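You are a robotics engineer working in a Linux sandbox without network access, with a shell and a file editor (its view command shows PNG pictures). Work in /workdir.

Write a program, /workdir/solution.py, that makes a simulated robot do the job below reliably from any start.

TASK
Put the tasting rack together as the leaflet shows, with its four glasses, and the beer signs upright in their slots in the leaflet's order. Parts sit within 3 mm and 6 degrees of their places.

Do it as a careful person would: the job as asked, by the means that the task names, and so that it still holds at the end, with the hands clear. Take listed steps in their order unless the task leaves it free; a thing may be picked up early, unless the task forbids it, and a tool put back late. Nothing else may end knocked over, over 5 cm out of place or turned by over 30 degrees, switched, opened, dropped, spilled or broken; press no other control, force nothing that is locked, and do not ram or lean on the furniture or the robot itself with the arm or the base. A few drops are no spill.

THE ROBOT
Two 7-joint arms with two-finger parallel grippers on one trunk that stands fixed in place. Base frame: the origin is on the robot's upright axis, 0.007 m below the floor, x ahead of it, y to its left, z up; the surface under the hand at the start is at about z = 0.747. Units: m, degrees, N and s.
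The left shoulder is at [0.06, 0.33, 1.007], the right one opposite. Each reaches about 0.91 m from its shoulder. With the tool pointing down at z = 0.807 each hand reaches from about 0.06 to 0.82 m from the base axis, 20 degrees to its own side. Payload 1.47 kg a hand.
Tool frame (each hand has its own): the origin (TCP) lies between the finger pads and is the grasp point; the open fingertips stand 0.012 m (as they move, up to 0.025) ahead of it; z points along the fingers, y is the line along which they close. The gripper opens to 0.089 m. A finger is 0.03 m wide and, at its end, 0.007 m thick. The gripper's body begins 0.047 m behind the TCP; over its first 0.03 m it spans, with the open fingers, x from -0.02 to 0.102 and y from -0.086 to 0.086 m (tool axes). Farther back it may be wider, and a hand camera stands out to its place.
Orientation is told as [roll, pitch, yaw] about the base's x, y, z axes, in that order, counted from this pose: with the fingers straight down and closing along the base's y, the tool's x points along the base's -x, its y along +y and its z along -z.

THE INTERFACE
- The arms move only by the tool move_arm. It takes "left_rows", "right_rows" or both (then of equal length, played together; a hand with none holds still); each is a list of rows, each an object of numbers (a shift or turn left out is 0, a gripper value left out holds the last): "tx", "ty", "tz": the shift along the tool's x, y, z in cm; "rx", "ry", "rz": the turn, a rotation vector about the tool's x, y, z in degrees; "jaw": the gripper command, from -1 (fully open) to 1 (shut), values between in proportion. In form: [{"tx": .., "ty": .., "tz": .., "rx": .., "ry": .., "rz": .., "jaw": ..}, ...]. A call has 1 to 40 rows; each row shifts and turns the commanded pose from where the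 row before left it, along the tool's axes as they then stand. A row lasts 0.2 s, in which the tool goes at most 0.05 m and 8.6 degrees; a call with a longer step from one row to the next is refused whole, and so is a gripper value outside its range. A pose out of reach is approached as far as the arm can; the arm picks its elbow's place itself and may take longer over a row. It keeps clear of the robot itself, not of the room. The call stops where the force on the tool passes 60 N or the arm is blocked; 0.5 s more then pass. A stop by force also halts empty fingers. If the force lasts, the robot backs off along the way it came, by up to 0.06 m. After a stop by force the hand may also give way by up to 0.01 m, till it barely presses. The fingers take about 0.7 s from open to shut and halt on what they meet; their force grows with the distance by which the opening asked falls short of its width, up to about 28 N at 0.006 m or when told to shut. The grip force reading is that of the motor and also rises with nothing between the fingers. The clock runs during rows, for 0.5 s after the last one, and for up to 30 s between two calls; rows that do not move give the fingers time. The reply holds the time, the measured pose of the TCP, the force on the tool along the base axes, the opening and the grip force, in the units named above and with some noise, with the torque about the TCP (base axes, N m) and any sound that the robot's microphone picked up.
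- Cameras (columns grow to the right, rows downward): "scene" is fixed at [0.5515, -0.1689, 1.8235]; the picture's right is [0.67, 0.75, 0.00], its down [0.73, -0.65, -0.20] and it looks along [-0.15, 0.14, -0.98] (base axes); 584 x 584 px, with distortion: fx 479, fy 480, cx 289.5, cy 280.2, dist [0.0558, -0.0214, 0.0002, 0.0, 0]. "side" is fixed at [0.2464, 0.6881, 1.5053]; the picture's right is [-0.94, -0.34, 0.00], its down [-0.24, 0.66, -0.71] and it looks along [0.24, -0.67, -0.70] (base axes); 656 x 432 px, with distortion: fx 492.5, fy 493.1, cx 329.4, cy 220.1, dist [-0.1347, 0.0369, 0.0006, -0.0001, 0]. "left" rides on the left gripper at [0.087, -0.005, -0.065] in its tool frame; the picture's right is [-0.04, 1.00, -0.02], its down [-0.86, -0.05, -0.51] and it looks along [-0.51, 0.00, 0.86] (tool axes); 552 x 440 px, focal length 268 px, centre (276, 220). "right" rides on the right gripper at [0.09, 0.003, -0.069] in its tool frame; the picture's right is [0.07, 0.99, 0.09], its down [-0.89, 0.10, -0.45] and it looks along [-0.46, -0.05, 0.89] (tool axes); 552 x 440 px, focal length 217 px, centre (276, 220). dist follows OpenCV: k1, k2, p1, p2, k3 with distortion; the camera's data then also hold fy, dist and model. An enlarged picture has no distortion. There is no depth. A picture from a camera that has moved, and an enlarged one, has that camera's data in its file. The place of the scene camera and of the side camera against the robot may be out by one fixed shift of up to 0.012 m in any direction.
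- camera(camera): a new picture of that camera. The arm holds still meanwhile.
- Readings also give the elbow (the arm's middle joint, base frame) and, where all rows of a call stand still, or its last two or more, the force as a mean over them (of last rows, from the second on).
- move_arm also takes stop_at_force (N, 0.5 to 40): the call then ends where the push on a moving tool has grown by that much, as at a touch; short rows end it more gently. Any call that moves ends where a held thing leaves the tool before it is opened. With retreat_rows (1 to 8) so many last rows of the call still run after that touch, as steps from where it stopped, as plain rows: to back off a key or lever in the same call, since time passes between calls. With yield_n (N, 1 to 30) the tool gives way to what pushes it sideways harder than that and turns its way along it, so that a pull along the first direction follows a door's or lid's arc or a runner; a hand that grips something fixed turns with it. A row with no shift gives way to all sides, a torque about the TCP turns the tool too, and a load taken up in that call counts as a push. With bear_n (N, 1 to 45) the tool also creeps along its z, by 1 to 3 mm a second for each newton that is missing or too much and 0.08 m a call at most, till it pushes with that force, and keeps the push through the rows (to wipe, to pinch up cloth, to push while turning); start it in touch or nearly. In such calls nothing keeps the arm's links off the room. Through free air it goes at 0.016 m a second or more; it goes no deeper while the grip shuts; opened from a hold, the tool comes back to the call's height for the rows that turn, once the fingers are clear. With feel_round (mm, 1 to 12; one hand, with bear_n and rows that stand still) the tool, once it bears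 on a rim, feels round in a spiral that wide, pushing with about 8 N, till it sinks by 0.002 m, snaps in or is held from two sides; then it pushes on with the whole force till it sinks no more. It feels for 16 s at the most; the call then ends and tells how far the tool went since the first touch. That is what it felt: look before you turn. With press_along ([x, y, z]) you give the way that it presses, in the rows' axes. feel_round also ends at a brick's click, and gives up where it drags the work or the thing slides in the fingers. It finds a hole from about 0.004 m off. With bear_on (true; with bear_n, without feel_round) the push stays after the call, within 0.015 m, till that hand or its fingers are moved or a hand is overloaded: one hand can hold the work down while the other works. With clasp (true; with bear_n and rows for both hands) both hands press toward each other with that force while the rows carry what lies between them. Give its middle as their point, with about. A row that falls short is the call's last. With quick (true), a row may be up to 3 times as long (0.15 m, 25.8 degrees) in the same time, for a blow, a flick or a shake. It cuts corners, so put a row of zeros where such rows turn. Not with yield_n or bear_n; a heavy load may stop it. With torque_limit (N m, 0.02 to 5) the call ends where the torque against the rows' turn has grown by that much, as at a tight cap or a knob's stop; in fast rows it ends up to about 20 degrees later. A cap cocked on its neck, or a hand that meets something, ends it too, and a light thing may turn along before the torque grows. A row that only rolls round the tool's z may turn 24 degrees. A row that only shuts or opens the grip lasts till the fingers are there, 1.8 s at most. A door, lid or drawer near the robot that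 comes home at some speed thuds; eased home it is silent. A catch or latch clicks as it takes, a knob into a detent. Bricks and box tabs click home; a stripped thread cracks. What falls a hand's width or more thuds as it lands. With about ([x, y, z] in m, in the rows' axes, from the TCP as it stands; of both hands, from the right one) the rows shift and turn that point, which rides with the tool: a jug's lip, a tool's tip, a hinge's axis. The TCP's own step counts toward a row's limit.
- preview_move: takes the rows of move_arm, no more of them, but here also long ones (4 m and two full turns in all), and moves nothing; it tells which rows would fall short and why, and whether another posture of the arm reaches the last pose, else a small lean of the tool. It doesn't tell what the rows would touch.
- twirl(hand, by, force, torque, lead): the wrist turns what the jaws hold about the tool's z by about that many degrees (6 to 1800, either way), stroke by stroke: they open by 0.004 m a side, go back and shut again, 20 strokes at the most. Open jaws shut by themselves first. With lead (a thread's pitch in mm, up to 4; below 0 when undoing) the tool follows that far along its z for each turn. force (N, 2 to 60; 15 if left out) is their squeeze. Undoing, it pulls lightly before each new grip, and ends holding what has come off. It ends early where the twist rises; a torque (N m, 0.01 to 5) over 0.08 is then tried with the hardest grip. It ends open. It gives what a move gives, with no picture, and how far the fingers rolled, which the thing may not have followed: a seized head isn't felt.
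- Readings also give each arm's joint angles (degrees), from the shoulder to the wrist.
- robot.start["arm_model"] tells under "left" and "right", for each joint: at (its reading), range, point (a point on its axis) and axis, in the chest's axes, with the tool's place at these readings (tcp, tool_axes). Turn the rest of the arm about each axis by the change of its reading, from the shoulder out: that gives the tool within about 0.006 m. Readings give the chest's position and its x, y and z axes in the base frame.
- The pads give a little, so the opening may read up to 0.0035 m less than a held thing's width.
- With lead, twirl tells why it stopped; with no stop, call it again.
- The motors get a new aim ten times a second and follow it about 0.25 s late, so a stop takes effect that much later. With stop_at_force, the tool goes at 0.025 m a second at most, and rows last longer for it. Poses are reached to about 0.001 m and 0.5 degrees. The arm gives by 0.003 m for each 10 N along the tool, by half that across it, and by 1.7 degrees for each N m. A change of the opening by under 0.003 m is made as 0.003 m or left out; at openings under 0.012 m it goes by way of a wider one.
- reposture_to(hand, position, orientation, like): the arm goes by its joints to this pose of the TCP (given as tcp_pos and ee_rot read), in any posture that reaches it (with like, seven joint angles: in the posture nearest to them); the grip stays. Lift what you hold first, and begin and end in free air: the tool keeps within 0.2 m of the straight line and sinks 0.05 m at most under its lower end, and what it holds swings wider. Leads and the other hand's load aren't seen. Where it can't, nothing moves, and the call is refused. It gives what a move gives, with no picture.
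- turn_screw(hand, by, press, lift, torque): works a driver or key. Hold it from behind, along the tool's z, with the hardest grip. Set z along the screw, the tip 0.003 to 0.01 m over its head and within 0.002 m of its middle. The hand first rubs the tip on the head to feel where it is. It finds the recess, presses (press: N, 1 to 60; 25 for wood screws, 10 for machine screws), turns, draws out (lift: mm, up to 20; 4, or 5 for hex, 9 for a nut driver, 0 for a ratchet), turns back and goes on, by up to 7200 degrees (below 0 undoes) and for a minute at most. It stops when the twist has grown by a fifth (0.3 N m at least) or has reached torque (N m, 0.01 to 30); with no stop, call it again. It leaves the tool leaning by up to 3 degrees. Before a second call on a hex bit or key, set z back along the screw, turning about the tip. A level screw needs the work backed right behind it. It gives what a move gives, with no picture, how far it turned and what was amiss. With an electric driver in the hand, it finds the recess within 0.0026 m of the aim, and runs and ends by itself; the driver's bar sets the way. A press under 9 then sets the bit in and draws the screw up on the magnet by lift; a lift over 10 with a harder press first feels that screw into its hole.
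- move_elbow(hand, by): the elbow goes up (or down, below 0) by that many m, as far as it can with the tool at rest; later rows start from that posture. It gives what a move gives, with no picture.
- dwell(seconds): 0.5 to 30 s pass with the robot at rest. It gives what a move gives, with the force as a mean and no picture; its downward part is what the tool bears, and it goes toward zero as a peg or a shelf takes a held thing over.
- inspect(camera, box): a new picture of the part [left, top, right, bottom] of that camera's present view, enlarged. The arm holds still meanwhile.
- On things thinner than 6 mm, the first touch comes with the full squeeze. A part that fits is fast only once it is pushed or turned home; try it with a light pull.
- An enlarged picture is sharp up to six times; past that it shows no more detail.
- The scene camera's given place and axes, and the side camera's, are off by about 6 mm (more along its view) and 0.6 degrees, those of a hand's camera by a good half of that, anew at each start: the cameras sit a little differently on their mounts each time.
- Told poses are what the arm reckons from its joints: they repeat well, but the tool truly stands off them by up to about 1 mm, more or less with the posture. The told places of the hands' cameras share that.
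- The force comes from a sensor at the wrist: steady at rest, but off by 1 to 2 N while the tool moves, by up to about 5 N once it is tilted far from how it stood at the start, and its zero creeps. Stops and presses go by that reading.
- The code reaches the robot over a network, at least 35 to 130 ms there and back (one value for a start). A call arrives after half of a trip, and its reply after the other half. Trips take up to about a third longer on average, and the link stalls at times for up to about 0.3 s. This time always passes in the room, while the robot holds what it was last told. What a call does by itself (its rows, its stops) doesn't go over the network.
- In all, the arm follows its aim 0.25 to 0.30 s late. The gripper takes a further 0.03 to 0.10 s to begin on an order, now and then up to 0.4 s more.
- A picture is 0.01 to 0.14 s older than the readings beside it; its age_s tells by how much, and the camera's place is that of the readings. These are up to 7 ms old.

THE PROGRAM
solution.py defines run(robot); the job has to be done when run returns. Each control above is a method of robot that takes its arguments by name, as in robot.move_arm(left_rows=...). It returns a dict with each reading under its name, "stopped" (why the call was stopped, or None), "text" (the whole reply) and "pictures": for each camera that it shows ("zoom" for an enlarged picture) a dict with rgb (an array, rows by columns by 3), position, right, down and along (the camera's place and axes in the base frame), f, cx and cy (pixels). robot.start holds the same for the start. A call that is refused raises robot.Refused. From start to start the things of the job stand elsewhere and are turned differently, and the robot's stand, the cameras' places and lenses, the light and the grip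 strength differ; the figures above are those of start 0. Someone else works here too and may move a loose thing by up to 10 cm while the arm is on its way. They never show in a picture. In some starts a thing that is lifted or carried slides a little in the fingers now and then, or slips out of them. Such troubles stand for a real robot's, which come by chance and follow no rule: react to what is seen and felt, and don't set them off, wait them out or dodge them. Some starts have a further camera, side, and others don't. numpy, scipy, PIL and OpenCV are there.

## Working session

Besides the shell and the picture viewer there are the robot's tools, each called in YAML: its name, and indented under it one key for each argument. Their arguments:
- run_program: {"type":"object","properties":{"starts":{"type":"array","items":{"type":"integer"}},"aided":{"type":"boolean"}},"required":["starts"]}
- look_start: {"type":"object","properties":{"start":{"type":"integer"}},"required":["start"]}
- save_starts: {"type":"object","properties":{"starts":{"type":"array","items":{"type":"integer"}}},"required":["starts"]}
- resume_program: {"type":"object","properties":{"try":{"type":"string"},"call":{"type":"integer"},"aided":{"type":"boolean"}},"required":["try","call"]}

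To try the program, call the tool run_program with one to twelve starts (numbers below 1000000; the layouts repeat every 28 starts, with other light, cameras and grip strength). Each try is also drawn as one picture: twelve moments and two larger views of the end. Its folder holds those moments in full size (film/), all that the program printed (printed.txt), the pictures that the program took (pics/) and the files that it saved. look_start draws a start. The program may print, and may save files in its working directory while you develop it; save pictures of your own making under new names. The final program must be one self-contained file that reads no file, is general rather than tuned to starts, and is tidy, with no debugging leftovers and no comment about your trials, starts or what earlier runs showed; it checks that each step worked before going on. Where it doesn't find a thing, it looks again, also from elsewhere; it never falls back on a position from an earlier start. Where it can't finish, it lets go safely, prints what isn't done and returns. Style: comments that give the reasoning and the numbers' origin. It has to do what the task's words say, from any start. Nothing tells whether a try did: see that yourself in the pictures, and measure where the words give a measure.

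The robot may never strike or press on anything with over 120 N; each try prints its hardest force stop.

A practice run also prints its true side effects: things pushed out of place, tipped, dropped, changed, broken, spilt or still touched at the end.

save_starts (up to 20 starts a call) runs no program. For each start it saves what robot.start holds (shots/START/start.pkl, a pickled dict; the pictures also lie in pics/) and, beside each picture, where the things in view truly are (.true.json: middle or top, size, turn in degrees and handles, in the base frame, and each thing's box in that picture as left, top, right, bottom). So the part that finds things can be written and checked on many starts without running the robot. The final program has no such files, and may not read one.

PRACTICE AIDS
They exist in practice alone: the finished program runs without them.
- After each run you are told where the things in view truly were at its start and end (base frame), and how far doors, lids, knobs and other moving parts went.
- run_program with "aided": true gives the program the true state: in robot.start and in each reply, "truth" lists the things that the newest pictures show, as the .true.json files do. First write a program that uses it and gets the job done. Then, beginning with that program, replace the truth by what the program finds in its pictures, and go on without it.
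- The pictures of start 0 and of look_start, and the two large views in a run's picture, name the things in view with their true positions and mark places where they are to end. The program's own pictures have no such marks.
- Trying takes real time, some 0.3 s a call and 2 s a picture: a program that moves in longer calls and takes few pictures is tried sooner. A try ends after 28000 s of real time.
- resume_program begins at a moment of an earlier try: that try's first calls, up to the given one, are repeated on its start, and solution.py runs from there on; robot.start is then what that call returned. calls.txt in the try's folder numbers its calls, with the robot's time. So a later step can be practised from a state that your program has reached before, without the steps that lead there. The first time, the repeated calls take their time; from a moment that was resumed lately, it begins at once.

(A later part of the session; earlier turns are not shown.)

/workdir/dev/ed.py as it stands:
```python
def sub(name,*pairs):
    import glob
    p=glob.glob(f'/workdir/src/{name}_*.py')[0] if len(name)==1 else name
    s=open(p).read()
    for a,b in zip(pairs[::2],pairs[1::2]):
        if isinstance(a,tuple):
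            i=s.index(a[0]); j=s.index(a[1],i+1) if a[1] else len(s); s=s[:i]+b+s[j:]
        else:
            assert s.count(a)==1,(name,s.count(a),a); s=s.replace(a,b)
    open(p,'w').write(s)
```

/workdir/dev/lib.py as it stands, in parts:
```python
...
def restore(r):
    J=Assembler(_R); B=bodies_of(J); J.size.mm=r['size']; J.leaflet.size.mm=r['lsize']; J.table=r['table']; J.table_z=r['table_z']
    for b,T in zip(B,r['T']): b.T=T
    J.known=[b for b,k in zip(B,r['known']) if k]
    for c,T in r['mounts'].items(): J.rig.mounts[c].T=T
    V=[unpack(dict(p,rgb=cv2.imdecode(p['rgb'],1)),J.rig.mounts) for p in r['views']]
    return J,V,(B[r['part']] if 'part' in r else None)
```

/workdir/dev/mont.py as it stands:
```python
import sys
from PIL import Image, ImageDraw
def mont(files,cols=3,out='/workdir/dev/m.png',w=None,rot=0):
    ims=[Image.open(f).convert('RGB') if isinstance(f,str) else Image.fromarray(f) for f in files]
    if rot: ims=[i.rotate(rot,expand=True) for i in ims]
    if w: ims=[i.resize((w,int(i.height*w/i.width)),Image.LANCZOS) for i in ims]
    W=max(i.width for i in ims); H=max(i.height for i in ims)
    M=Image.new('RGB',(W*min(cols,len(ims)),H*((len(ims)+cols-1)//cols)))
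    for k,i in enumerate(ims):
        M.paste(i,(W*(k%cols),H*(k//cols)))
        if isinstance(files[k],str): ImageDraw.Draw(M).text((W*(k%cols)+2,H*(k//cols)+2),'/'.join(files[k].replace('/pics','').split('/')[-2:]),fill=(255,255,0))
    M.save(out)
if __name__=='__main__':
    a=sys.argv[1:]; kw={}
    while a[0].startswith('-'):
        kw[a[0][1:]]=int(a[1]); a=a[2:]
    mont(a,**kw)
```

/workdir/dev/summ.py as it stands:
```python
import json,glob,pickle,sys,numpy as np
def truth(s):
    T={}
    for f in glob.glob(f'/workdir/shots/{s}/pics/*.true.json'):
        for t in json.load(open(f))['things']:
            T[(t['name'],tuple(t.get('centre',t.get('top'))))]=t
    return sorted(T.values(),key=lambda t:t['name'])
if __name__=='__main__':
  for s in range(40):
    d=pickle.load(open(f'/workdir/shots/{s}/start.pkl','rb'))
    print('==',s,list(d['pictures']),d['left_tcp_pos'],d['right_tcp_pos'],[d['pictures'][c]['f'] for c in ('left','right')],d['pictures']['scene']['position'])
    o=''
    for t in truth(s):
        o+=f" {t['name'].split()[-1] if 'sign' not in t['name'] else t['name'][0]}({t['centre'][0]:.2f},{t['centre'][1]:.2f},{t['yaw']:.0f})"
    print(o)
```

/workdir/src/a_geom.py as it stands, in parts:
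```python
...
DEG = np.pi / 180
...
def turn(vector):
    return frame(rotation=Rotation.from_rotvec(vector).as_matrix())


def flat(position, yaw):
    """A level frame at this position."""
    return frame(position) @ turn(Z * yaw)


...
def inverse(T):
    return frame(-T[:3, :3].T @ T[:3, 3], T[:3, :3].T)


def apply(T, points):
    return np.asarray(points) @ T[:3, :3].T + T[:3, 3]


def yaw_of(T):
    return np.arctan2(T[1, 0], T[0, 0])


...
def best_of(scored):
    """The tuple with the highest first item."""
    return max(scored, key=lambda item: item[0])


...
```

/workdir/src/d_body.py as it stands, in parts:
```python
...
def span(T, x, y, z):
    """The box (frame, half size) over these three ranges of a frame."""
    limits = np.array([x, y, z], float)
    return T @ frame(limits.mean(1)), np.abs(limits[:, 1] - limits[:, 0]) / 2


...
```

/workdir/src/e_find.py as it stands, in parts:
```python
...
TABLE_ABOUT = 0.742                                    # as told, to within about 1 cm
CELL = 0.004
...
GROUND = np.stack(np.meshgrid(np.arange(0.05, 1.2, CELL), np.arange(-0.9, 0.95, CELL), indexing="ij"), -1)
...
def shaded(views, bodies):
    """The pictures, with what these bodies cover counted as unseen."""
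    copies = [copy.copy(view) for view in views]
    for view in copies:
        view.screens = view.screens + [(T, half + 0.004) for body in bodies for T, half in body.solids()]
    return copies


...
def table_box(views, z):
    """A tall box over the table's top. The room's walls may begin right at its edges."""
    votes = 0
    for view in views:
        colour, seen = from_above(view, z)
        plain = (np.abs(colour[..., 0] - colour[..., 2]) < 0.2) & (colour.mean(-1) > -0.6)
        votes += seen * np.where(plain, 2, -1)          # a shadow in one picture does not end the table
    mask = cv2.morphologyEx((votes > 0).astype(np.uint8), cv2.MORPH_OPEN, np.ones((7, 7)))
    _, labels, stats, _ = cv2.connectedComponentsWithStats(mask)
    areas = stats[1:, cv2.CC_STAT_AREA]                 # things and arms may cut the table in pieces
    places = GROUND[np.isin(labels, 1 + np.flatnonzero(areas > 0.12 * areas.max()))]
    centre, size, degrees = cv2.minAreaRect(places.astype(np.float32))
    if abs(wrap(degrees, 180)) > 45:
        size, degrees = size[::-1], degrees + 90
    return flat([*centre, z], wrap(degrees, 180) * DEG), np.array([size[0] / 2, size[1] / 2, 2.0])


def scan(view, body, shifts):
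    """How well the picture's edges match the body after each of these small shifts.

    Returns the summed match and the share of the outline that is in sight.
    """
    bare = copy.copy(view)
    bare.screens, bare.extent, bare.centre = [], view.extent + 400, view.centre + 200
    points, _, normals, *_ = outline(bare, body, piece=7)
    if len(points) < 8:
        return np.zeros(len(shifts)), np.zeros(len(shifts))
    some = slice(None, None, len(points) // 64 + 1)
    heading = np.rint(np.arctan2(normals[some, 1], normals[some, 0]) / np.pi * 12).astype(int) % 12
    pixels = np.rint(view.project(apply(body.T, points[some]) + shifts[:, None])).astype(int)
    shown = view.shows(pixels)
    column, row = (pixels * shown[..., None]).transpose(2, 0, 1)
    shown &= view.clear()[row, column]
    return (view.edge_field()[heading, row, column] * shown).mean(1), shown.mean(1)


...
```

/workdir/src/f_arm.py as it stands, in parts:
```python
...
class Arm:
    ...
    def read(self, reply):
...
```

View /workdir/dev/m.png

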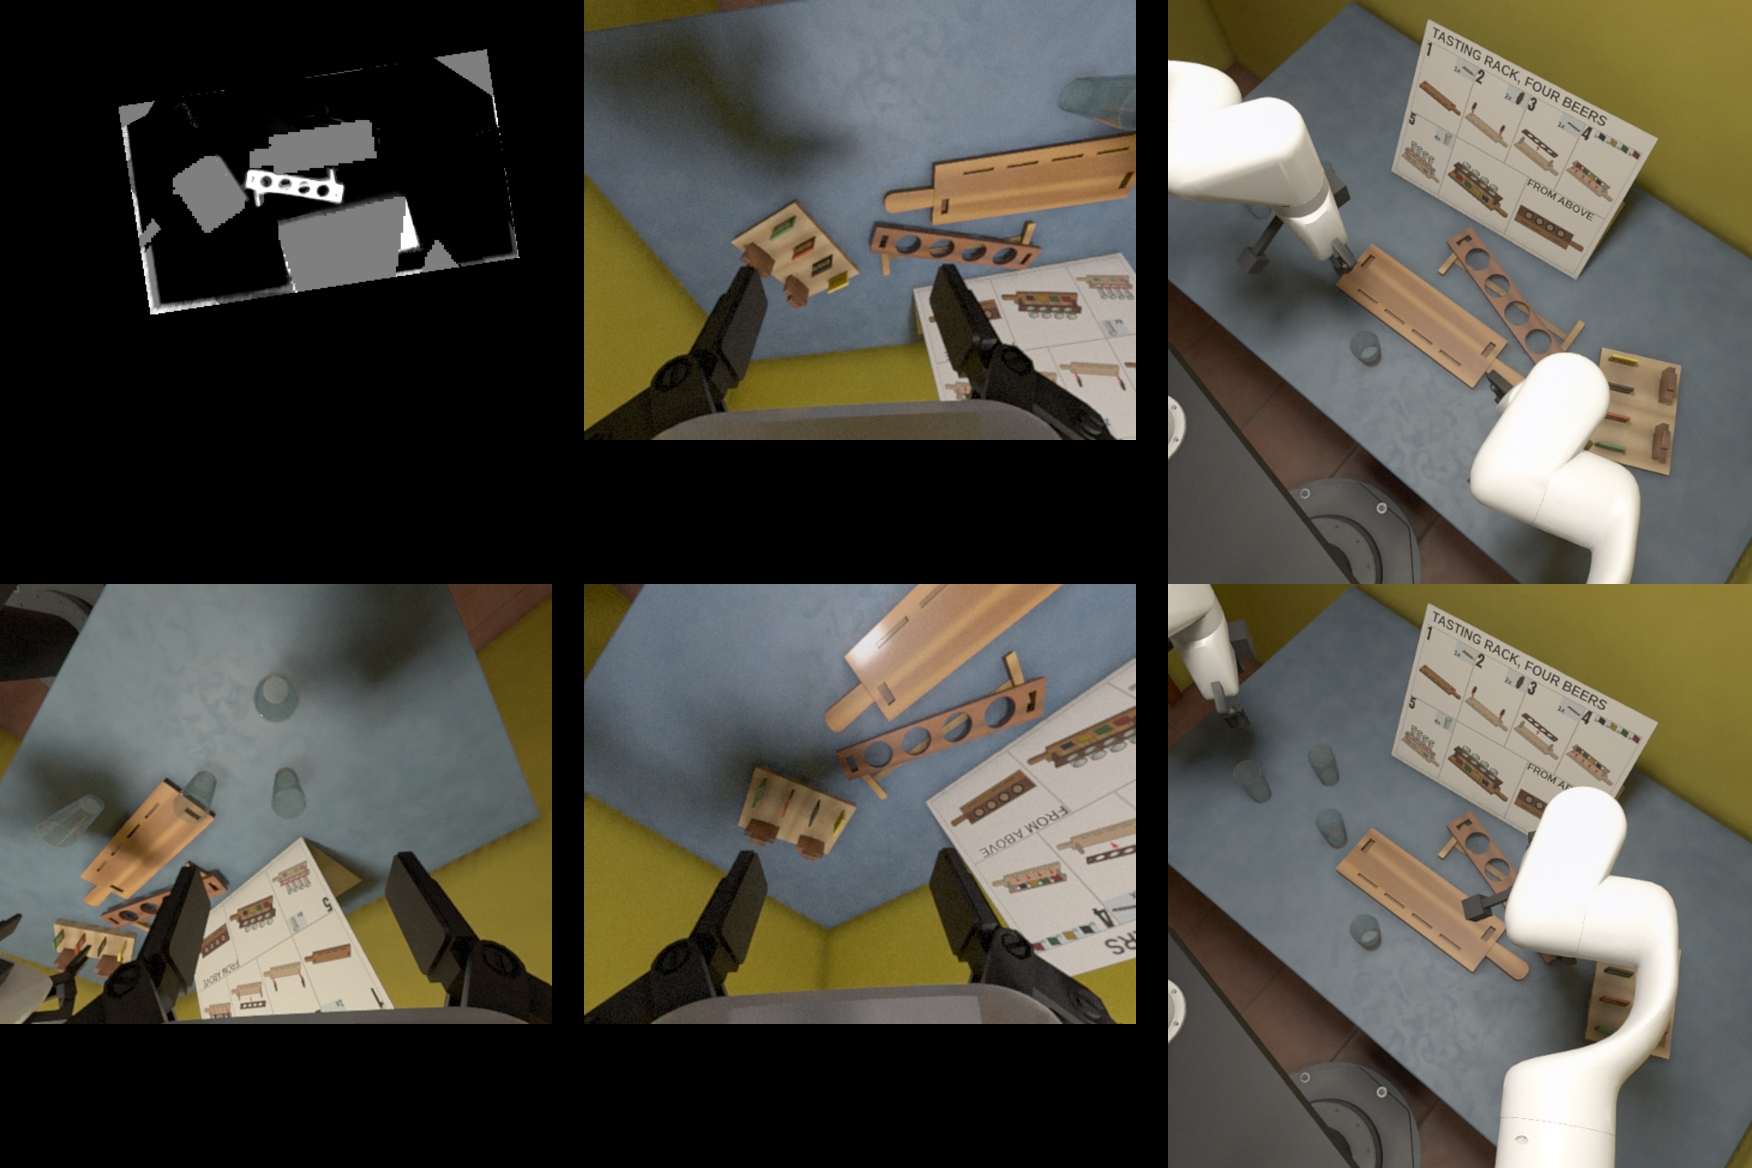

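```bash
cd /workdir; python3 - <<'E'
exec(open('dev/ed.py').read())
sub('e',('    mask = cv2.morphologyEx((votes','def scan('),'''    # The rectangle is taken that holds the most table and the least else; what no picture shows counts a little against.
    worth, results = np.sign(votes).ravel() - 0.03, []
    for yaw in np.arange(-25, 25, 0.5) * DEG:
        cells = np.rint(GROUND.reshape(-1, 2) @ turn(Z * yaw)[:2, :2] / CELL).astype(int).T
        limits = np.array([(0.35, 0.65), (-0.3, 0.3)]) / CELL
        for axis in (0, 1, 0, 1):
            within = (cells[1 - axis] > limits[1 - axis, 0]) & (cells[1 - axis] < limits[1 - axis, 1])
            total = np.cumsum(np.bincount(cells[axis] - cells[axis].min(), worth * within))
            last = (total - np.minimum.accumulate(total)).argmax()
            first = total[:last + 1].argmin()
            limits[axis] = np.array([first, last]) + cells[axis].min() + 0.5
        results.append((total[last] - total[first], span(flat(Z * z, yaw), *limits * CELL, (-2, 2))))
    return best_of(results)[1]


''')
E
cat > dev/t10.py <<'E'
exec(open('dev/lib.py').read())
for d in sorted(glob.glob('runs/01[347]_*')):
    R=pickle.load(open(d+'/rec.pkl','rb')); r=[r for r in R if r['tag']=='find_rail'][0]
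    J,V,_=restore(r); o=J.table; t0=time.time(); n=table_box(shaded(V,[J.leaflet]),J.table_z); t=time.time()-t0
    for m in J.rig.mounts.values(): m.T=np.eye(4)
    f=table_box(shaded(V[:3],[J.leaflet]),TABLE_ABOUT)
    g=lambda b:'%.3f %.3f yaw %5.1f right %.3f far %.3f |'%(*b[1][:2],yaw_of(b[0])/DEG,b[1][1]+apply(inverse(b[0]),(0.06,-0.33,0))[1],b[1][0]-apply(inverse(b[0]),(0,0,0))[0])
    print(d[5:].ljust(12),g(o),g(n),g(f),'%.1f'%t)
E
python3 dev/t10.py
```

```text
013_start1   0.359 0.631 yaw  -1.4 right 0.216 far 0.924 | 0.358 0.628 yaw  -1.0 right 0.217 far 0.930 | 0.352 0.622 yaw  -1.0 right 0.209 far 0.926 | 1.0
013_start10  0.358 0.622 yaw  -6.6 right 0.209 far 0.969 | 0.356 0.622 yaw  -7.0 right 0.202 far 0.978 | 0.354 0.622 yaw  -6.5 right 0.209 far 0.966 | 1.0
013_start11  0.361 0.644 yaw  -6.9 right 0.179 far 1.045 | 0.356 0.626 yaw  -7.0 right 0.178 far 1.034 | 0.360 0.632 yaw  -7.0 right 0.178 far 1.042 | 1.0
013_start2   0.363 0.626 yaw  -0.4 right 0.295 far 1.036 | 0.356 0.626 yaw  -1.0 right 0.289 far 1.022 | 0.358 0.616 yaw  -1.0 right 0.277 far 1.030 | 1.0
013_start6   0.370 0.645 yaw   4.4 right 0.257 far 0.988 | 0.356 0.628 yaw   4.0 right 0.225 far 0.966 | 0.360 0.644 yaw   3.5 right 0.245 far 0.970 | 1.1
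013_start9   0.353 0.623 yaw   7.3 right 0.282 far 1.045 | 0.358 0.624 yaw   7.0 right 0.291 far 1.066 | 0.346 0.610 yaw   7.5 right 0.283 far 1.042 | 1.1
014_start0   0.364 0.641 yaw  -5.1 right 0.310 far 0.984 | 0.356 0.624 yaw  -4.5 right 0.298 far 0.970 | 0.360 0.640 yaw  -4.5 right 0.314 far 0.982 | 1.1
014_start12  0.352 0.623 yaw  -3.2 right 0.236 far 0.908 | 0.358 0.626 yaw  -1.5 right 0.258 far 0.918 | 0.358 0.620 yaw  -1.0 right 0.257 far 0.914 | 1.1
014_start14  0.365 0.633 yaw   9.3 right 0.212 far 1.010 | 0.354 0.624 yaw   9.5 right 0.207 far 1.002 | 0.358 0.632 yaw   9.5 right 0.215 far 1.006 | 1.1
014_start15  0.376 0.632 yaw  12.0 right 0.317 far 1.023 | 0.356 0.624 yaw  12.5 right 0.311 far 0.998 | 0.366 0.626 yaw  13.0 right 0.327 far 1.010 | 1.1
014_start16  0.368 0.643 yaw   3.6 right 0.340 far 0.990 | 0.360 0.628 yaw   3.0 right 0.329 far 0.982 | 0.366 0.640 yaw   3.5 right 0.333 far 0.986 | 1.0
014_start17  0.369 0.637 yaw  -3.2 right 0.219 far 1.024 | 0.356 0.626 yaw  -3.0 right 0.200 far 1.002 | 0.368 0.636 yaw  -3.5 right 0.216 far 1.022 | 1.0
014_start19  0.353 0.626 yaw   8.2 right 0.416 far 1.028 | 0.358 0.628 yaw   8.0 right 0.427 far 1.050 | 0.342 0.612 yaw   7.5 right 0.403 far 1.026 | 1.1Traceback (most recent call last):
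  File "/workdir/dev/t10.py", line 3, in <module>
    R=pickle.load(open(d+'/rec.pkl','rb')); r=[r for r in R if r['tag']=='find_rail'][0]
                                              ~~~~~~~~~~~~~~~~~~~~~~~~~~~~~~~~~~~~~~~^^^
IndexError: list index out of range
```

```bash
cd /workdir && ls src dev && wc -l src/*.py && cat src/a_*.py src/b_*.py
```

```text
dev:
balls.py
base.py
build.sh
dbg.py
dims.py
ed.py
ik.py
l.sh
lib.py
m.png
m2.png
mont.py
rect.py
s.py
summ.py
t1.py
t10.py
t2.py
t3.py
t4.py
t5.py
t6.py
t7.py
t8.py
t9.py
top.py
v.py
x1.py
x2.py
x3.py

src:
a_geom.py
b_shapes.py
c_fit.py
d_body.py
e_find.py
f_arm.py
g_rig.py
h_move.py
i_parts.py
j_survey.py
k_plan.py
l_job.py
    89 src/a_geom.py
   188 src/b_shapes.py
   290 src/c_fit.py
   111 src/d_body.py
   255 src/e_find.py
   154 src/f_arm.py
    50 src/g_rig.py
   144 src/h_move.py
   180 src/i_parts.py
   350 src/j_survey.py
   105 src/k_plan.py
   264 src/l_job.py
  2180 total
import collections
import contextlib
import copy
import itertools

import cv2
import numpy as np
from scipy.spatial.transform import Rotation

MM = 0.001
DEG = np.pi / 180
X, Y, Z = np.eye(3)


# ---------------------------------------------------------------------------
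# Frames (4 x 4 matrices; metres and radians throughout)
# ---------------------------------------------------------------------------

def frame(position=(0, 0, 0), rotation=None):
    T = np.eye(4)
    T[:3, 3] = position
    if rotation is not None:
        T[:3, :3] = rotation
    return T


def shift(x=0.0, y=0.0, z=0.0):
    return frame((x, y, z))


def turn(vector):
    return frame(rotation=Rotation.from_rotvec(vector).as_matrix())


def flat(position, yaw):
    """A level frame at this position."""
    return frame(position) @ turn(Z * yaw)


def nudge(six):
    """The frame of a shift (first three) and a rotation vector (last three)."""
    return frame(six[:3]) @ turn(six[3:])


def six_of(T):
    return np.r_[T[:3, 3], Rotation.from_matrix(T[:3, :3]).as_rotvec()]


def inverse(T):
    return frame(-T[:3, :3].T @ T[:3, 3], T[:3, :3].T)


def apply(T, points):
    return np.asarray(points) @ T[:3, :3].T + T[:3, 3]


def yaw_of(T):
    return np.arctan2(T[1, 0], T[0, 0])


def lean_of(T):
    """The angle between a frame's z and the vertical."""
    return np.arccos(np.clip(T[2, 2], -1, 1))


def wrap(angle, period=2 * np.pi):
    return (angle + period / 2) % period - period / 2


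def norm(v):
    return np.linalg.norm(v, axis=-1)


def unit(v):
    return v / np.maximum(norm(v), 1e-12)[..., None]


def dot(a, b):
    return (a * b).sum(-1)


def best_of(scored):
    """The tuple with the highest first item."""
    return max(scored, key=lambda item: item[0])


def spread(x, y, z, rx, ry, rz):
    """Standard deviations of a pose along and about its own axes, given in mm and degrees."""
    return np.array([x * MM, y * MM, z * MM, rx * DEG, ry * DEG, rz * DEG])


# ---------------------------------------------------------------------------
# The kit's shapes
# ---------------------------------------------------------------------------
# Proportions in mm for a kit whose rail is 340 mm long, measured in enlarged
# pictures. All parts of a kit share one size factor, which is found by looking.

BOARD = (340.0, 113.1, 18.4)        # the paddle without its handle
HANDLE = (82.0, 35.0)
MORTISE = (13.6, 32.0)
MORTISE_X, RACK_Y = 150.4, 20.6     # the uprights' places on the board
SLOT = (48.8, 6.45)
SLOT_Y = -37.0
STATIONS = (102.0, 34.0, -34.0, -102.0)   # slots and glass holes, from the handle on
RAIL = (339.6, 59.7, 12.2)
RAIL_MORTISE = (13.6, 32.0)
HOLE_RADIUS = 24.9
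UPRIGHT = (60.0, 12.3, 42.0)        # between its shoulders
TENON = (30.6, 13.0)                # width and length, the same at both ends
SIGN = (47.5, 5.2, 43.4)
SIGN_DEPTH = 9.3                    # how deep a sign stands in a slot
GLASS = (20.2, 27.1, 94.6)          # radius at the foot and at the rim, height
GLASS_WALL = 2.1
BLOCK = (148.5, 202.4, 18.4)
STOCK = [(46.4, y, 90) for y in (-51.5, 51.5)] + [(-36.0, y, 0) for y in (-81, -27, 27, 81)]   # its slots
BEVEL = 1.2
SHEET = (448.0, 320.0)              # the leaflet, which has a size factor of its own
SHEET_LEAN = 60 * DEG
PANEL = ((-140.0, 85.0), (-5.0, 165.0))   # the part of the sheet in which the finished rack is drawn
DRAWING = (147.0, 61.0)             # that drawing's wooden parts

TAPS = np.linspace(-0.4, 0.4, 5)    # where a piece of edge is sampled, along its length


class Shape:
    """A thing's sharp edges, the boxes with which it hides others, and further boxes to keep out of (mm)."""

    def __init__(self):
        self.lines, self.rings, self.solids, self.keep_out = [], [], [], []
        self._pieces = {}

    def line(self, a, b, normals, widths, bevel=0.0):
        """An edge between two faces, with their outward normals and their widths."""
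        self.lines.append((np.array(a, float), np.array(b, float), np.array(normals, float), widths, bevel))

    def box(self, centre, size, bevel=0.0, without=None):
        """A solid box; the edges round the face whose normal is `without` are left out."""
        centre, half = np.array(centre, float), np.array(size) / 2
        self.solids.append((centre, half))
        for k in range(3):
            i, j = (k + 1) % 3, (k + 2) % 3
            for si, sj in itertools.product((-1, 1), repeat=2):
                normals = np.eye(3)[[i, j]] * [[si], [sj]]
                if without is not None and (normals @ without).max() > 0.5:
                    continue
                middle, along = centre + normals.sum(0) * half, np.eye(3)[k] * half
                self.line(middle - along, middle + along, normals, (size[j], size[i]), bevel)

    def pocket(self, x, y, size, depth):
        """The rim of a rectangular hole in the face z = 0."""
        for k, side in itertools.product((0, 1), (-1, 1)):
            out, along = np.eye(3)[k] * side, np.eye(3)[1 - k] * size[1 - k] / 2
            middle = np.array([x, y, 0]) + out * size[k] / 2
            self.line(middle - along, middle + along, (Z, -out), (10.0, depth))

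    def pieces(self, length, eye):
        """The edges cut into pieces: sample points, face normals, face widths, bevel, the edge's number."""
        if length not in self._pieces:
            parts = [cut_line(*line, length) for line in self.lines]
            parts += [cut_ring(*ring, length) for ring in self.rings]
            self._pieces[length] = joined(parts)
        return self._pieces[length]


def joined(parts):
    numbers = np.repeat(np.arange(len(parts)), [len(part[0]) for part in parts])
    return [np.concatenate(column) for column in zip(*parts)] + [numbers]


def cut_line(a, b, normals, widths, bevel, length):
    trim = unit(b - a) * max(bevel, 0.1 * length)       # corners are blurred or rounded
    a, b = a + trim, b - trim
    n = max(1, int(round(norm(b - a) / length)))
    t = (np.arange(n)[:, None] + 0.5 + TAPS) / n
    return (a + t[..., None] * (b - a), np.tile(normals, (n, 1, 1)),
            np.tile(np.array(widths, float), (n, 1)), np.full(n, bevel))


def cut_ring(centre, radius, up, outward, widths, length):
    """A level circle between a flat face (normal `up` * z) and a wall (`outward` = 1 or -1)."""
    n = max(12, int(round(2 * np.pi * radius / length)))
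    angle = (np.arange(n)[:, None] + TAPS) * 2 * np.pi / n
    radial = np.stack([np.cos(angle), np.sin(angle), 0 * angle], -1)
    normals = np.stack([np.tile(Z * up, (n, 1)), outward * radial[:, 2]], 1)
    return centre + radius * radial, normals, np.tile(np.array(widths, float), (n, 1)), np.zeros(n)


class GlassShape(Shape):
    """A see-through cone, origin under its foot. Its outline depends on the eye's place."""

    def __init__(self):
        super().__init__()
        _, rim, height = GLASS
        self.keep_out = [(Z * height / 2, np.array([a * rim, b * rim, height / 2])) for a, b in ((1, 0.6), (0.6, 1))]

    def pieces(self, length, eye):
        foot, rim, height = GLASS
        wide = (99.0, 99.0)
        parts = [cut_ring(Z * height, rim, 1, 1, wide, length),
                 cut_ring(Z * height, rim - GLASS_WALL, 1, -1, wide, length)]
        slope = (rim - foot) / height
        grazing = (foot + slope * eye[2]) / max(norm(eye[:2]), 1e-6)
        if grazing < 0.97:
            ring = cut_ring(Z * 0.0, foot, -1, 1, wide, length)
            ring[1][:, 1] = unit(ring[1][:, 1] - slope * Z)
            parts.append(ring)
            for side in (-1, 1):
                angle = np.arctan2(eye[1], eye[0]) + side * np.arccos(max(grazing, -1))
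                out = np.array([np.cos(angle), np.sin(angle), 0])
                parts.append(cut_line(out * foot, out * rim + Z * height,
                                      np.array([unit(eye), -unit(eye)]), wide, 0.0, length))
        return joined(parts)


def paddle_shape():
    """Origin in the middle of the board's top, x toward the handle, the slots at -y."""
    shape = Shape()
    shape.box((0, 0, -BOARD[2] / 2), BOARD)
    shape.solids.append((np.array([(BOARD[0] + HANDLE[0]) / 2, 0, -BOARD[2] / 2]),
                         np.array([*HANDLE, BOARD[2] + 2]) / 2))
    for x in (-MORTISE_X, MORTISE_X):
        shape.pocket(x, RACK_Y, MORTISE, TENON[1])
    for x in STATIONS:
        shape.pocket(x, SLOT_Y, SLOT, SIGN_DEPTH)
    return shape


def rail_shape():
    """Origin in the middle of its top, x along it."""
    shape = Shape()
    shape.box((0, 0, -RAIL[2] / 2), RAIL)
    for x in (-MORTISE_X, MORTISE_X):
        shape.pocket(x, 0, RAIL_MORTISE, RAIL[2])
    shape.rings = [(X * x, HOLE_RADIUS, 1, -1, (10.0, RAIL[2])) for x in STATIONS]
    return shape


def upright_shape():
    """Origin between its lower shoulders, y through its thickness."""
    shape = Shape()
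    tenon = (TENON[0], UPRIGHT[1], TENON[1])
    shape.box((0, 0, UPRIGHT[2] / 2), UPRIGHT, BEVEL)
    whole, shape.lines = shape.lines, []
    for a, b, *faces in whole:
        if a[0] == b[0]:
            shape.line(a, b, *faces)
        else:                                           # the tenons are flush with the faces
            shoulder = X * (UPRIGHT[0] - TENON[0]) / 2
            shape.line(a, a + shoulder, *faces)
            shape.line(b - shoulder, b, *faces)
    shape.box((0, 0, UPRIGHT[2] + TENON[1] / 2), tenon, BEVEL, without=-Z)
    shape.box((0, 0, -TENON[1] / 2), tenon, BEVEL, without=Z)
    return shape


def sign_shape():
    """Origin where it leaves its slot, y through its thickness."""
    shape = Shape()
    shape.box((0, 0, SIGN[2] / 2 - SIGN_DEPTH), SIGN, BEVEL)
    return shape


def block_shape():
    """Origin in the middle of its top; the uprights stand at +x, the signs at -x."""
    shape = Shape()
    shape.box((0, 0, -BLOCK[2] / 2), BLOCK)
    for x, y, degrees in STOCK:
        shape.pocket(x, y, MORTISE if degrees else SLOT, SIGN_DEPTH)
    return shape


def leaflet_shape():
    """Origin in the middle of the sheet's lower edge, x to its right, y up it."""
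    shape = Shape()
    shape.box((0, SHEET[1] / 2, -1), (*SHEET, 2))
    shape.keep_out = [(np.array([0, SHEET[1] / 2, -60]), np.array([SHEET[0] / 2 + 5, SHEET[1] / 2 + 5, 63]))]
    return shape
```

```bash
cd /workdir && cat src/c_*.py src/d_*.py
```

```text
# ---------------------------------------------------------------------------
# Pictures, and fitting shapes to their edges
# ---------------------------------------------------------------------------

class Pose:
    """A frame that a fit may change."""

    def __init__(self, T=None):
        self.T = np.eye(4) if T is None else T


class Error(Pose):
    """A small correction of a told pose; a fit expects it to be nil."""


class Size:
    """Metres for each mm of the nominal shapes."""

    def __init__(self, unit_length=MM):
        self.mm = unit_length


class Body(Pose):
    SEEN = np.ones(6)           # the shifts and turns that show in a picture

    def __init__(self, name, shape, size, T=None):
        super().__init__(T)
        self.name, self.shape, self.size = name, shape, size

    def placed(self, boxes, T):
        return [(T @ frame(centre * self.size.mm), half * self.size.mm) for centre, half in boxes]

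    def solids(self):
        return self.placed(self.shape.solids, self.T)

    def bulk(self, T=None):
        return self.placed(self.shape.solids + self.shape.keep_out, self.T if T is None else T)

    def corners(self, T=None):
        signs = np.array(list(itertools.product((-1, 1), repeat=3)))
        return np.concatenate([apply(box, signs * half) for box, half in self.bulk(T)])

    def at(self, x=0.0, y=0.0, z=0.0, degrees=0.0):
        """A frame on the body, given in nominal mm."""
        return self.T @ flat(np.array([x, y, z]) * self.size.mm, degrees * DEG)


class View:
    """A picture. `mount` corrects its camera's told place, `wobble` this picture's alone."""

    def __init__(self, picture, mount, wobble=None, screens=()):
        self.rgb = np.ascontiguousarray(picture["rgb"])
        self.smooth = cv2.GaussianBlur(self.rgb.astype(np.float32), (0, 0), 0.7)
        self.told = frame(picture["position"], Rotation.from_matrix(
            np.array([picture[k] for k in ("right", "down", "along")]).T).as_matrix())
        self.focal = np.array([picture["f"], picture.get("fy", picture["f"])], float)
        # The told centre counts from the picture's corner, arrays from the first pixel's middle.
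        self.centre = np.array([picture["cx"], picture["cy"]], float) - 0.5
        self.distortion = picture.get("dist")
        self.extent = np.array(self.rgb.shape[1::-1])
        self.mount, self.wobble = mount, wobble or Error()
        self.screens = list(screens)                    # boxes round the robot's own parts
        self._derived = {}

    @property
    def T(self):
        return self.told @ self.mount.T @ self.wobble.T

    def project(self, points):
        """Pixels of base-frame points; far outside for those that the lens cannot see."""
        local = apply(inverse(self.T), points)
        unseen = local[..., 2] < 0.01
        ray = local[..., :2] / np.maximum(local[..., 2:], 0.01)
        if self.distortion is not None:
            k1, k2, p1, p2, k3 = self.distortion
            x, y, r2 = ray[..., 0], ray[..., 1], dot(ray, ray)
            unseen = unseen | (r2 > 1.2)                # the polynomial folds back out there
            ray = ray * (1 + r2 * (k1 + r2 * (k2 + r2 * k3)))[..., None] + np.stack(
                [2 * p1 * x * y + p2 * (r2 + 2 * x * x), p1 * (r2 + 2 * y * y) + 2 * p2 * x * y], -1)
        return np.where(unseen[..., None], -1e4, ray * self.focal + self.centre)

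    def shows(self, pixels, margin=0.0):
        return ((pixels >= margin) & (pixels <= self.extent - 1 - margin)).all(-1)

    def colours(self, pixels):
        grid = pixels.reshape(len(pixels), -1, 2).astype(np.float32)
        found = cv2.remap(self.smooth, grid, None, cv2.INTER_LINEAR, borderMode=cv2.BORDER_REPLICATE)
        return found.reshape(*pixels.shape[:-1], 3)

    def clear(self):
        """The pixels that the robot does not cover."""
        if "clear" not in self._derived:
            grid = np.stack(np.meshgrid(*(np.arange(2, n, 4) for n in self.extent)), -1)
            far = apply(self.T, 2 * np.dstack([(grid - self.centre) / self.focal, np.ones(grid.shape[:2])]))
            covered = hidden(far.reshape(-1, 3), self.T[:3, 3], self.screens).reshape(grid.shape[:2])
            covered = cv2.dilate(covered.astype(np.uint8), np.ones((3, 3)))
            self._derived["clear"] = cv2.resize(covered, self.rgb.shape[1::-1]) == 0
        return self._derived["clear"]

    def edge_field(self):
        """For 12 directions of the normal: toward 1 on such an edge, below 0 on one across it."""
        if "edges" not in self._derived:
            soft = cv2.GaussianBlur(self.smooth, (0, 0), 0.8)
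            soft -= cv2.GaussianBlur(soft, (0, 0), 6)   # shadows and stains have no sharp edges
            dx, dy = (cv2.Sobel(soft, -1, *order) for order in ((1, 0), (0, 1)))
            slope = np.array([norm(dx * np.cos(a) + dy * np.sin(a)) for a in np.arange(12) * np.pi / 12], np.float32)
            slope = slope ** 2 / (slope ** 2 + (3 * np.median(slope[:, ::3, ::3])) ** 2 + 1e-6)
            self._derived["edges"] = (slope - np.roll(slope, 6, 0)).astype(np.float16)
        return self._derived["edges"]


def hidden(points, eye, boxes):
    """Which points have one of the boxes (frame, half size) between them and the eye."""
    result = np.zeros(len(points), bool)
    for T, half in boxes:
        back = inverse(T)
        start = apply(back, points)
        way = apply(back, eye) - start + 1e-12
        inner = half - 0.45 * MM                        # so that a box does not hide its own edges
        low, high = (-inner - start) / way, (inner - start) / way
        enter = np.minimum(low, high).max(1)
        leave = np.maximum(low, high).min(1)
        result |= (enter < leave) & (leave > 0) & (enter < 1)
    return result


def outline(view, body, others=(), piece=12):
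    """A body's edges as this picture should show them, in pieces about `piece` pixels long.

    Returns each piece's middle (body frame), its sample pixels, its normal in the picture,
    how many pixels off the true edge may lie, and the number of pieces on its edge.
    """
    mm, eye = body.size.mm, view.T[:3, 3]
    local_eye = apply(inverse(body.T), eye) / mm
    length = 2 ** (np.clip(round(2 * np.log2(piece * norm(local_eye) / view.focal[0])), 0, 8) / 2)
    taps, normals, widths, bevel, edge = body.shape.pieces(length, local_eye)
    sight, per_mm = unit(local_eye - taps[:, 2]), view.focal[0] / norm(local_eye - taps[:, 2])
    facing = dot(normals, sight[:, None])
    # A face seen almost edge-on has its two edges too near each other to be told apart.
    across = facing * widths * per_mm[:, None]
    keep = (across > 3).any(1) & ~((across > 0.7) & (across <= 3)).any(1)
    # A rounded edge shows where the line of sight grazes it, or else as a soft crease.
    diagonal, crease = normals.sum(1), (facing > 0).all(1)
    graze = unit(np.cross(taps[:, -1] - taps[:, 0], sight))
    graze = np.where(crease[:, None], unit(diagonal), graze * np.sign(dot(graze, diagonal))[:, None])
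    taps = (taps + (bevel[:, None] * (graze - diagonal))[:, None]) * mm
    doubt = np.hypot(0.3, (0.1 + 0.25 * bevel * crease) * per_mm)   # from blur, and from the shape's error
    pixels = view.project(apply(body.T, taps))
    along = pixels[:, -1] - pixels[:, 0]
    keep &= view.shows(pixels, 3).all(1) & (norm(along) > 1.5)
    boxes = view.screens + [box for thing in {body, *others} for box in thing.solids()]
    keep[keep] = ~hidden(apply(body.T, taps[keep, 2]), eye, boxes)
    return (taps[keep, 2], pixels[keep], unit(along[keep, ::-1] * [1, -1]), doubt[keep],
            np.bincount(edge[keep])[edge[keep]])


class Edges:
    """How strongly a picture shows an edge at each offset across each piece of an outline."""

    def __init__(self, view, body, others, reach):
        self.view, self.body, self.reach = view, body, reach
        self.points, pixels, self.normals, self.doubt, fellows = outline(view, body, others)
        self.count = len(self.points)
        self.pixels = pixels[:, 2]
        # Each piece has noise of its own (0.5 pixels), but the doubt is shared by a whole edge,
        # so that a long edge tells little more than a short one.
        self.weight = 1 / (0.5 ** 2 + np.minimum(fellows, 10) * self.doubt ** 2)
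        if not self.count:
            return
        steps = np.arange(-reach - 2, reach + 3)
        grid = pixels[:, :, None] + steps[:, None] * self.normals[:, None, None]
        profile = view.colours(grid).mean(1)
        slope = norm(profile[:, 2:] - profile[:, :-2])
        # Most offsets show no edge, so their slope measures the picture's grain.
        grain = max(np.percentile(slope, 35), 0.5)
        slope *= view.shows(grid[:, 2, 1:-1], 1)
        before, here, after = slope[:, :-2], slope[:, 1:-1], slope[:, 2:]
        peak = (here >= before) & (here > after)
        bend = np.minimum(before - 2 * here + after, -1e-6)
        self.offsets = steps[2:-2] + np.where(peak, (before - after) / (2 * bend), 0)
        excess = np.maximum(here / grain - 1.8, 0) * peak
        self.strength = excess / (excess + 2.5)

    def slopes(self, unknown):
        """Pixels that each piece moves across itself for a unit change of an unknown."""
        to_camera = inverse(self.view.T) @ self.body.T
        seen = apply(to_camera, self.points)
        scaled = self.normals * self.view.focal / seen[:, 2:]
        gradient = np.c_[scaled, -dot(scaled, seen[:, :2]) / seen[:, 2]]
        in_body = gradient @ to_camera[:3, :3]
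        if unknown is self.body:
            return np.c_[in_body, np.cross(self.points, in_body)]
        if unknown is self.view.mount or unknown is self.view.wobble:
            return -np.c_[gradient, np.cross(seen, gradient)]
        if unknown is self.body.size:
            return dot(in_body, self.points)[:, None]
        return np.zeros((self.count, 1 if isinstance(unknown, Size) else 6))

    def matched(self):
        """For each piece, whether the picture has an edge right on it."""
        if not self.count:
            return np.zeros(0, bool)
        return (self.strength * (np.abs(self.offsets) < 0.9 + self.doubt[:, None])).max(1) > 0.2


def support(views, body, others=()):
    """The share of a body's visible edges that the pictures confirm, and their number."""
    found = [Edges(view, body, others, 12) for view in views]
    count = sum(edges.count for edges in found)
    if not count:
        return 0.0, 0
    weight = np.sqrt(np.concatenate([edges.weight for edges in found]))
    return np.concatenate([edges.matched() for edges in found]) @ weight / weight.sum(), count


def best_guess(strength, slopes, weight, origin, reach, rng):
    """Search the whole prior for the step that puts the most pieces on edges.

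    Steps are in standard deviations. A crowd of guesses is scored on blurred edges, and the
    best breed a tighter crowd on sharper ones, so that a near, wrong edge does not trap the fit.
    """
    rows = np.arange(len(strength))
    offsets = np.arange(-reach, reach + 1)
    metric = np.linalg.eigh(slopes.T @ slopes / len(slopes))
    pixels_per_unit = np.sqrt(np.maximum(metric[0], 1e-9))
    crowd = rng.normal(size=(1500, len(origin))) * 1.2 - origin
    crowd[0] = 0
    blur = max(pixels_per_unit.max() / 4, 1.5)
    while True:
        kernel = np.exp(-0.5 * ((offsets[:, None] - offsets) / blur) ** 2)
        # A high power mean acts as a maximum: two edges side by side count no more than one.
        table = np.pad((strength ** 4 @ kernel ** 4) ** 0.25, ((0, 0), (1, 1)))
        index = np.clip(np.rint(crowd @ slopes.T).astype(int) + reach + 1, 0, 2 * reach + 2)
        score = table[rows, index] @ weight / weight.sum() - 0.004 * dot(crowd + origin, crowd + origin)
        best = crowd[np.argsort(-score)[:40]]
        if blur <= 1.0:
            return best[0]
        scatter = np.minimum(0.6 * blur / pixels_per_unit, 0.5)
        young = np.repeat(best, 15, 0)
        crowd = np.r_[best, young + (rng.normal(size=young.shape) * scatter) @ metric[1].T]
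        blur = max(blur * 0.75, 1.0)


def fit(views, bodies, priors, others=(), search=True, rounds=3):
    """Change the unknowns in `priors` (Pose or Size: its spread) till the bodies fit the pictures."""
    rng = np.random.default_rng(0)
    priors = {unknown: np.atleast_1d(sigma) for unknown, sigma in priors.items()}
    sigma = np.concatenate(list(priors.values()))
    free = sigma > 0
    total = np.concatenate([six_of(unknown.T) if isinstance(unknown, Error) else 0 * s
                            for unknown, s in priors.items()])[free] / sigma[free]
    others = [*others, *bodies]

    def measure(reach):
        found = [Edges(view, body, others, reach) for view in views for body in bodies]
        found = [edges for edges in found if edges.count]
        if not found:
            return None
        slopes = np.concatenate([np.hstack([edges.slopes(u) for u in priors]) for edges in found])
        return [(slopes * sigma)[:, free]] + [np.concatenate([getattr(edges, name) for edges in found])
                                              for name in ("strength", "offsets", "weight")]

    for round_number in range(rounds):
        measured = measure(10)
        if measured is None:
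            return
        step = np.zeros(len(total))
        if search and round_number == 0:
            reach = int(np.clip(2.5 * np.percentile(norm(measured[0]), 90), 10, 110))
            slopes, strength, _, weight = measured = measure(reach)
            some = slice(None, None, len(slopes) // 400 + 1)
            step = best_guess(strength[some], slopes[some], np.sqrt(weight[some]), total, reach, rng)
        slopes, strength, offsets, weight = measured
        rows = np.arange(len(strength))
        for window in (3.0, 2.2, 1.6, 1.2, 0.9, 0.9) if round_number < rounds - 1 else (1.2, 0.9, 0.7, 0.7):
            closeness = strength * np.exp(-0.5 * ((offsets - (slopes @ step)[:, None]) / window) ** 2)
            nearest = closeness.argmax(1)
            weighted = slopes.T * closeness[rows, nearest] * weight
            step = np.linalg.solve(weighted @ slopes + np.eye(len(total)),
                                   weighted @ offsets[rows, nearest] - total)
        total += step
        change = np.zeros(len(sigma))
        change[free] = step * sigma[free]
        for unknown, part in zip(priors, np.split(change, np.cumsum([len(s) for s in priors.values()]))):
            if isinstance(unknown, Size):
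                unknown.mm *= 1 + part[0]
            else:
                unknown.T = unknown.T @ nudge(part)


# ---------------------------------------------------------------------------
# The robot's own shape and reach
# ---------------------------------------------------------------------------

OPEN = 0.0888
FINGERS_DOWN = frame(rotation=np.diag([-1.0, 1.0, -1.0]))


def fingertip(width):
    """How far the tips stand ahead of the TCP: they swing on 55 mm links, from 12 to 25 mm."""
    return np.sqrt(0.055 ** 2 - (width / 2 - 0.009) ** 2) - 0.0299


def span(T, x, y, z):
    """The box (frame, half size) over these three ranges of a frame."""
    limits = np.array([x, y, z], float)
    return T @ frame(limits.mean(1)), np.abs(limits[:, 1] - limits[:, 0]) / 2


def finger_boxes(tool, width):
    """A finger in steps from its rounded tip: from and to (mm behind the tip), half its width, its thickness."""
    steps = np.array([(0, 3, 12, 7), (3, 16, 16, 7), (16, 38, 16, 12.5), (38, 49, 16, 24), (49, 100, 16, 42)]) * MM
    tip = fingertip(width)
    return [span(tool, (-half, half), (side * width / 2, side * (width / 2 + thick)), (tip - far, tip - near))
            for side in (-1, 1) for near, far, half, thick in steps]


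def palm_boxes(tool):
    """The gripper's body, which narrows toward the fingers."""
    return [span(tool, (-0.027, 0.027), (-0.05, 0.05), (-0.075, -0.044)),
            span(tool, (-0.04, 0.04), (-0.055, 0.055), (-0.16, -0.075))]


def hand_boxes(tool, width):
    """The gripper with the camera, its bracket and the wrist."""
    return finger_boxes(tool, width) + palm_boxes(tool) + [
        span(tool, (0.07, 0.115), (-0.024, 0.024), (-0.105, -0.05)),
        span(tool, (0.04, 0.09), (-0.012, 0.012), (-0.16, -0.09)),
        span(tool, (-0.045, 0.045), (-0.045, 0.045), (-0.3, -0.16))]


def skin(boxes):
    """Points on the faces of the boxes, closer together on small ones."""
    points = []
    for T, half in boxes:
        gap = max(half.max() / 3, 0.004)
        axes = [np.linspace(-1, 1, int(np.ceil(2 * h / gap)) + 1) for h in half]
        grid = np.stack(np.meshgrid(*axes), -1).reshape(-1, 3)
        points.append(apply(T, grid[np.abs(grid).max(1) == 1] * half))
    return np.concatenate(points)


def box_distance(points, box):
    """Distance from a box, below 0 inside it."""
    beyond = np.abs(apply(inverse(box[0]), points)) - box[1]
    return norm(np.maximum(beyond, 0)) + np.minimum(beyond.max(-1), 0)


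class Posture:
    """How an arm stands for a tool pose, with its elbow up unless the elbow is given.

    Link lengths are those of robot.start["arm_model"]. The arm's bulk is a chain of balls.
    """

    UPPER, FORE, WRIST_ASIDE, WRIST_BEHIND = 0.2977, 0.3512, 0.076, 0.247
    STRETCHED = 0.647
    HAND = (((0, 0, -0.11), 0.06), ((0, 0.04, -0.025), 0.05), ((0, -0.04, -0.025), 0.05), ((0.09, 0, -0.08), 0.04))

    def __init__(self, shoulder, tool, elbow=None):
        axis = tool[:3, 2]
        top = tool[:3, 3] - self.WRIST_BEHIND * axis
        back = shoulder - top
        for _ in range(3):                              # the wrist's offset follows the forearm
            aside = unit(back - dot(back, axis) * axis)
            wrist = top + self.WRIST_ASIDE * aside
            self.reach = norm(wrist - shoulder)
            way = unit(wrist - shoulder)
            ahead = (self.UPPER ** 2 - self.FORE ** 2 + self.reach ** 2) / (2 * self.reach)
            ahead = np.clip(ahead, -self.UPPER, self.UPPER)
            raised = shoulder + ahead * way + np.sqrt(self.UPPER ** 2 - ahead ** 2) * unit(Z - way[2] * way)
            self.elbow = raised if elbow is None else elbow
            # The forearm's axis passes 13 degrees below the line from the wrist to the elbow.
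            line = unit(self.elbow - wrist)
            back = line + np.tan(13 * DEG) * unit(dot(way, line) * line - way)
        self.bend = np.arccos(np.clip(-dot(unit(back), axis), -1, 1))
        # The last joint is at one stop or the other (0, 360 degrees) with the camera on the forearm's side.
        self.spin = np.arctan2(dot(aside, tool[:3, 1]), dot(aside, tool[:3, 0])) % (2 * np.pi)
        self.from_stop = abs(wrap(self.spin))
        self.folded_over = dot(aside, way) > 0.3
        out = unit(np.cross(self.elbow - shoulder, way)) * np.sign(shoulder[1])
        fore = wrist - self.elbow
        self.links = [(shoulder - 0.04 * out, 0.09), ((shoulder + self.elbow) / 2, 0.07), (self.elbow, 0.07),
                      (self.elbow - 0.06 * out, 0.06), (self.elbow + 0.35 * fore, 0.07),
                      (self.elbow + 0.68 * fore + 0.07 * out, 0.06), (wrist + 0.07 * out, 0.06),
                      (wrist, 0.06), (top, 0.055), (top + 0.07 * axis, 0.045)]
        hand = [(apply(tool, centre), radius) for centre, radius in self.HAND]
        self.centres, self.radii = (np.array(column) for column in zip(*self.links, *hand))

    def boxes(self):
        return [(frame(centre), np.full(3, radius)) for centre, radius in self.links]

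    def gap(self, other):
        """The least distance between two arms."""
        return (norm(self.centres[:, None] - other.centres) - self.radii[:, None] - other.radii).min()

    def possible(self):
        """Short of full stretch and full fold, a straight wrist and the last joint's stop."""
        return (0.22 < self.reach < self.STRETCHED - 0.009 and self.bend > 15 * DEG and self.from_stop > 25 * DEG
                and not self.folded_over)
```

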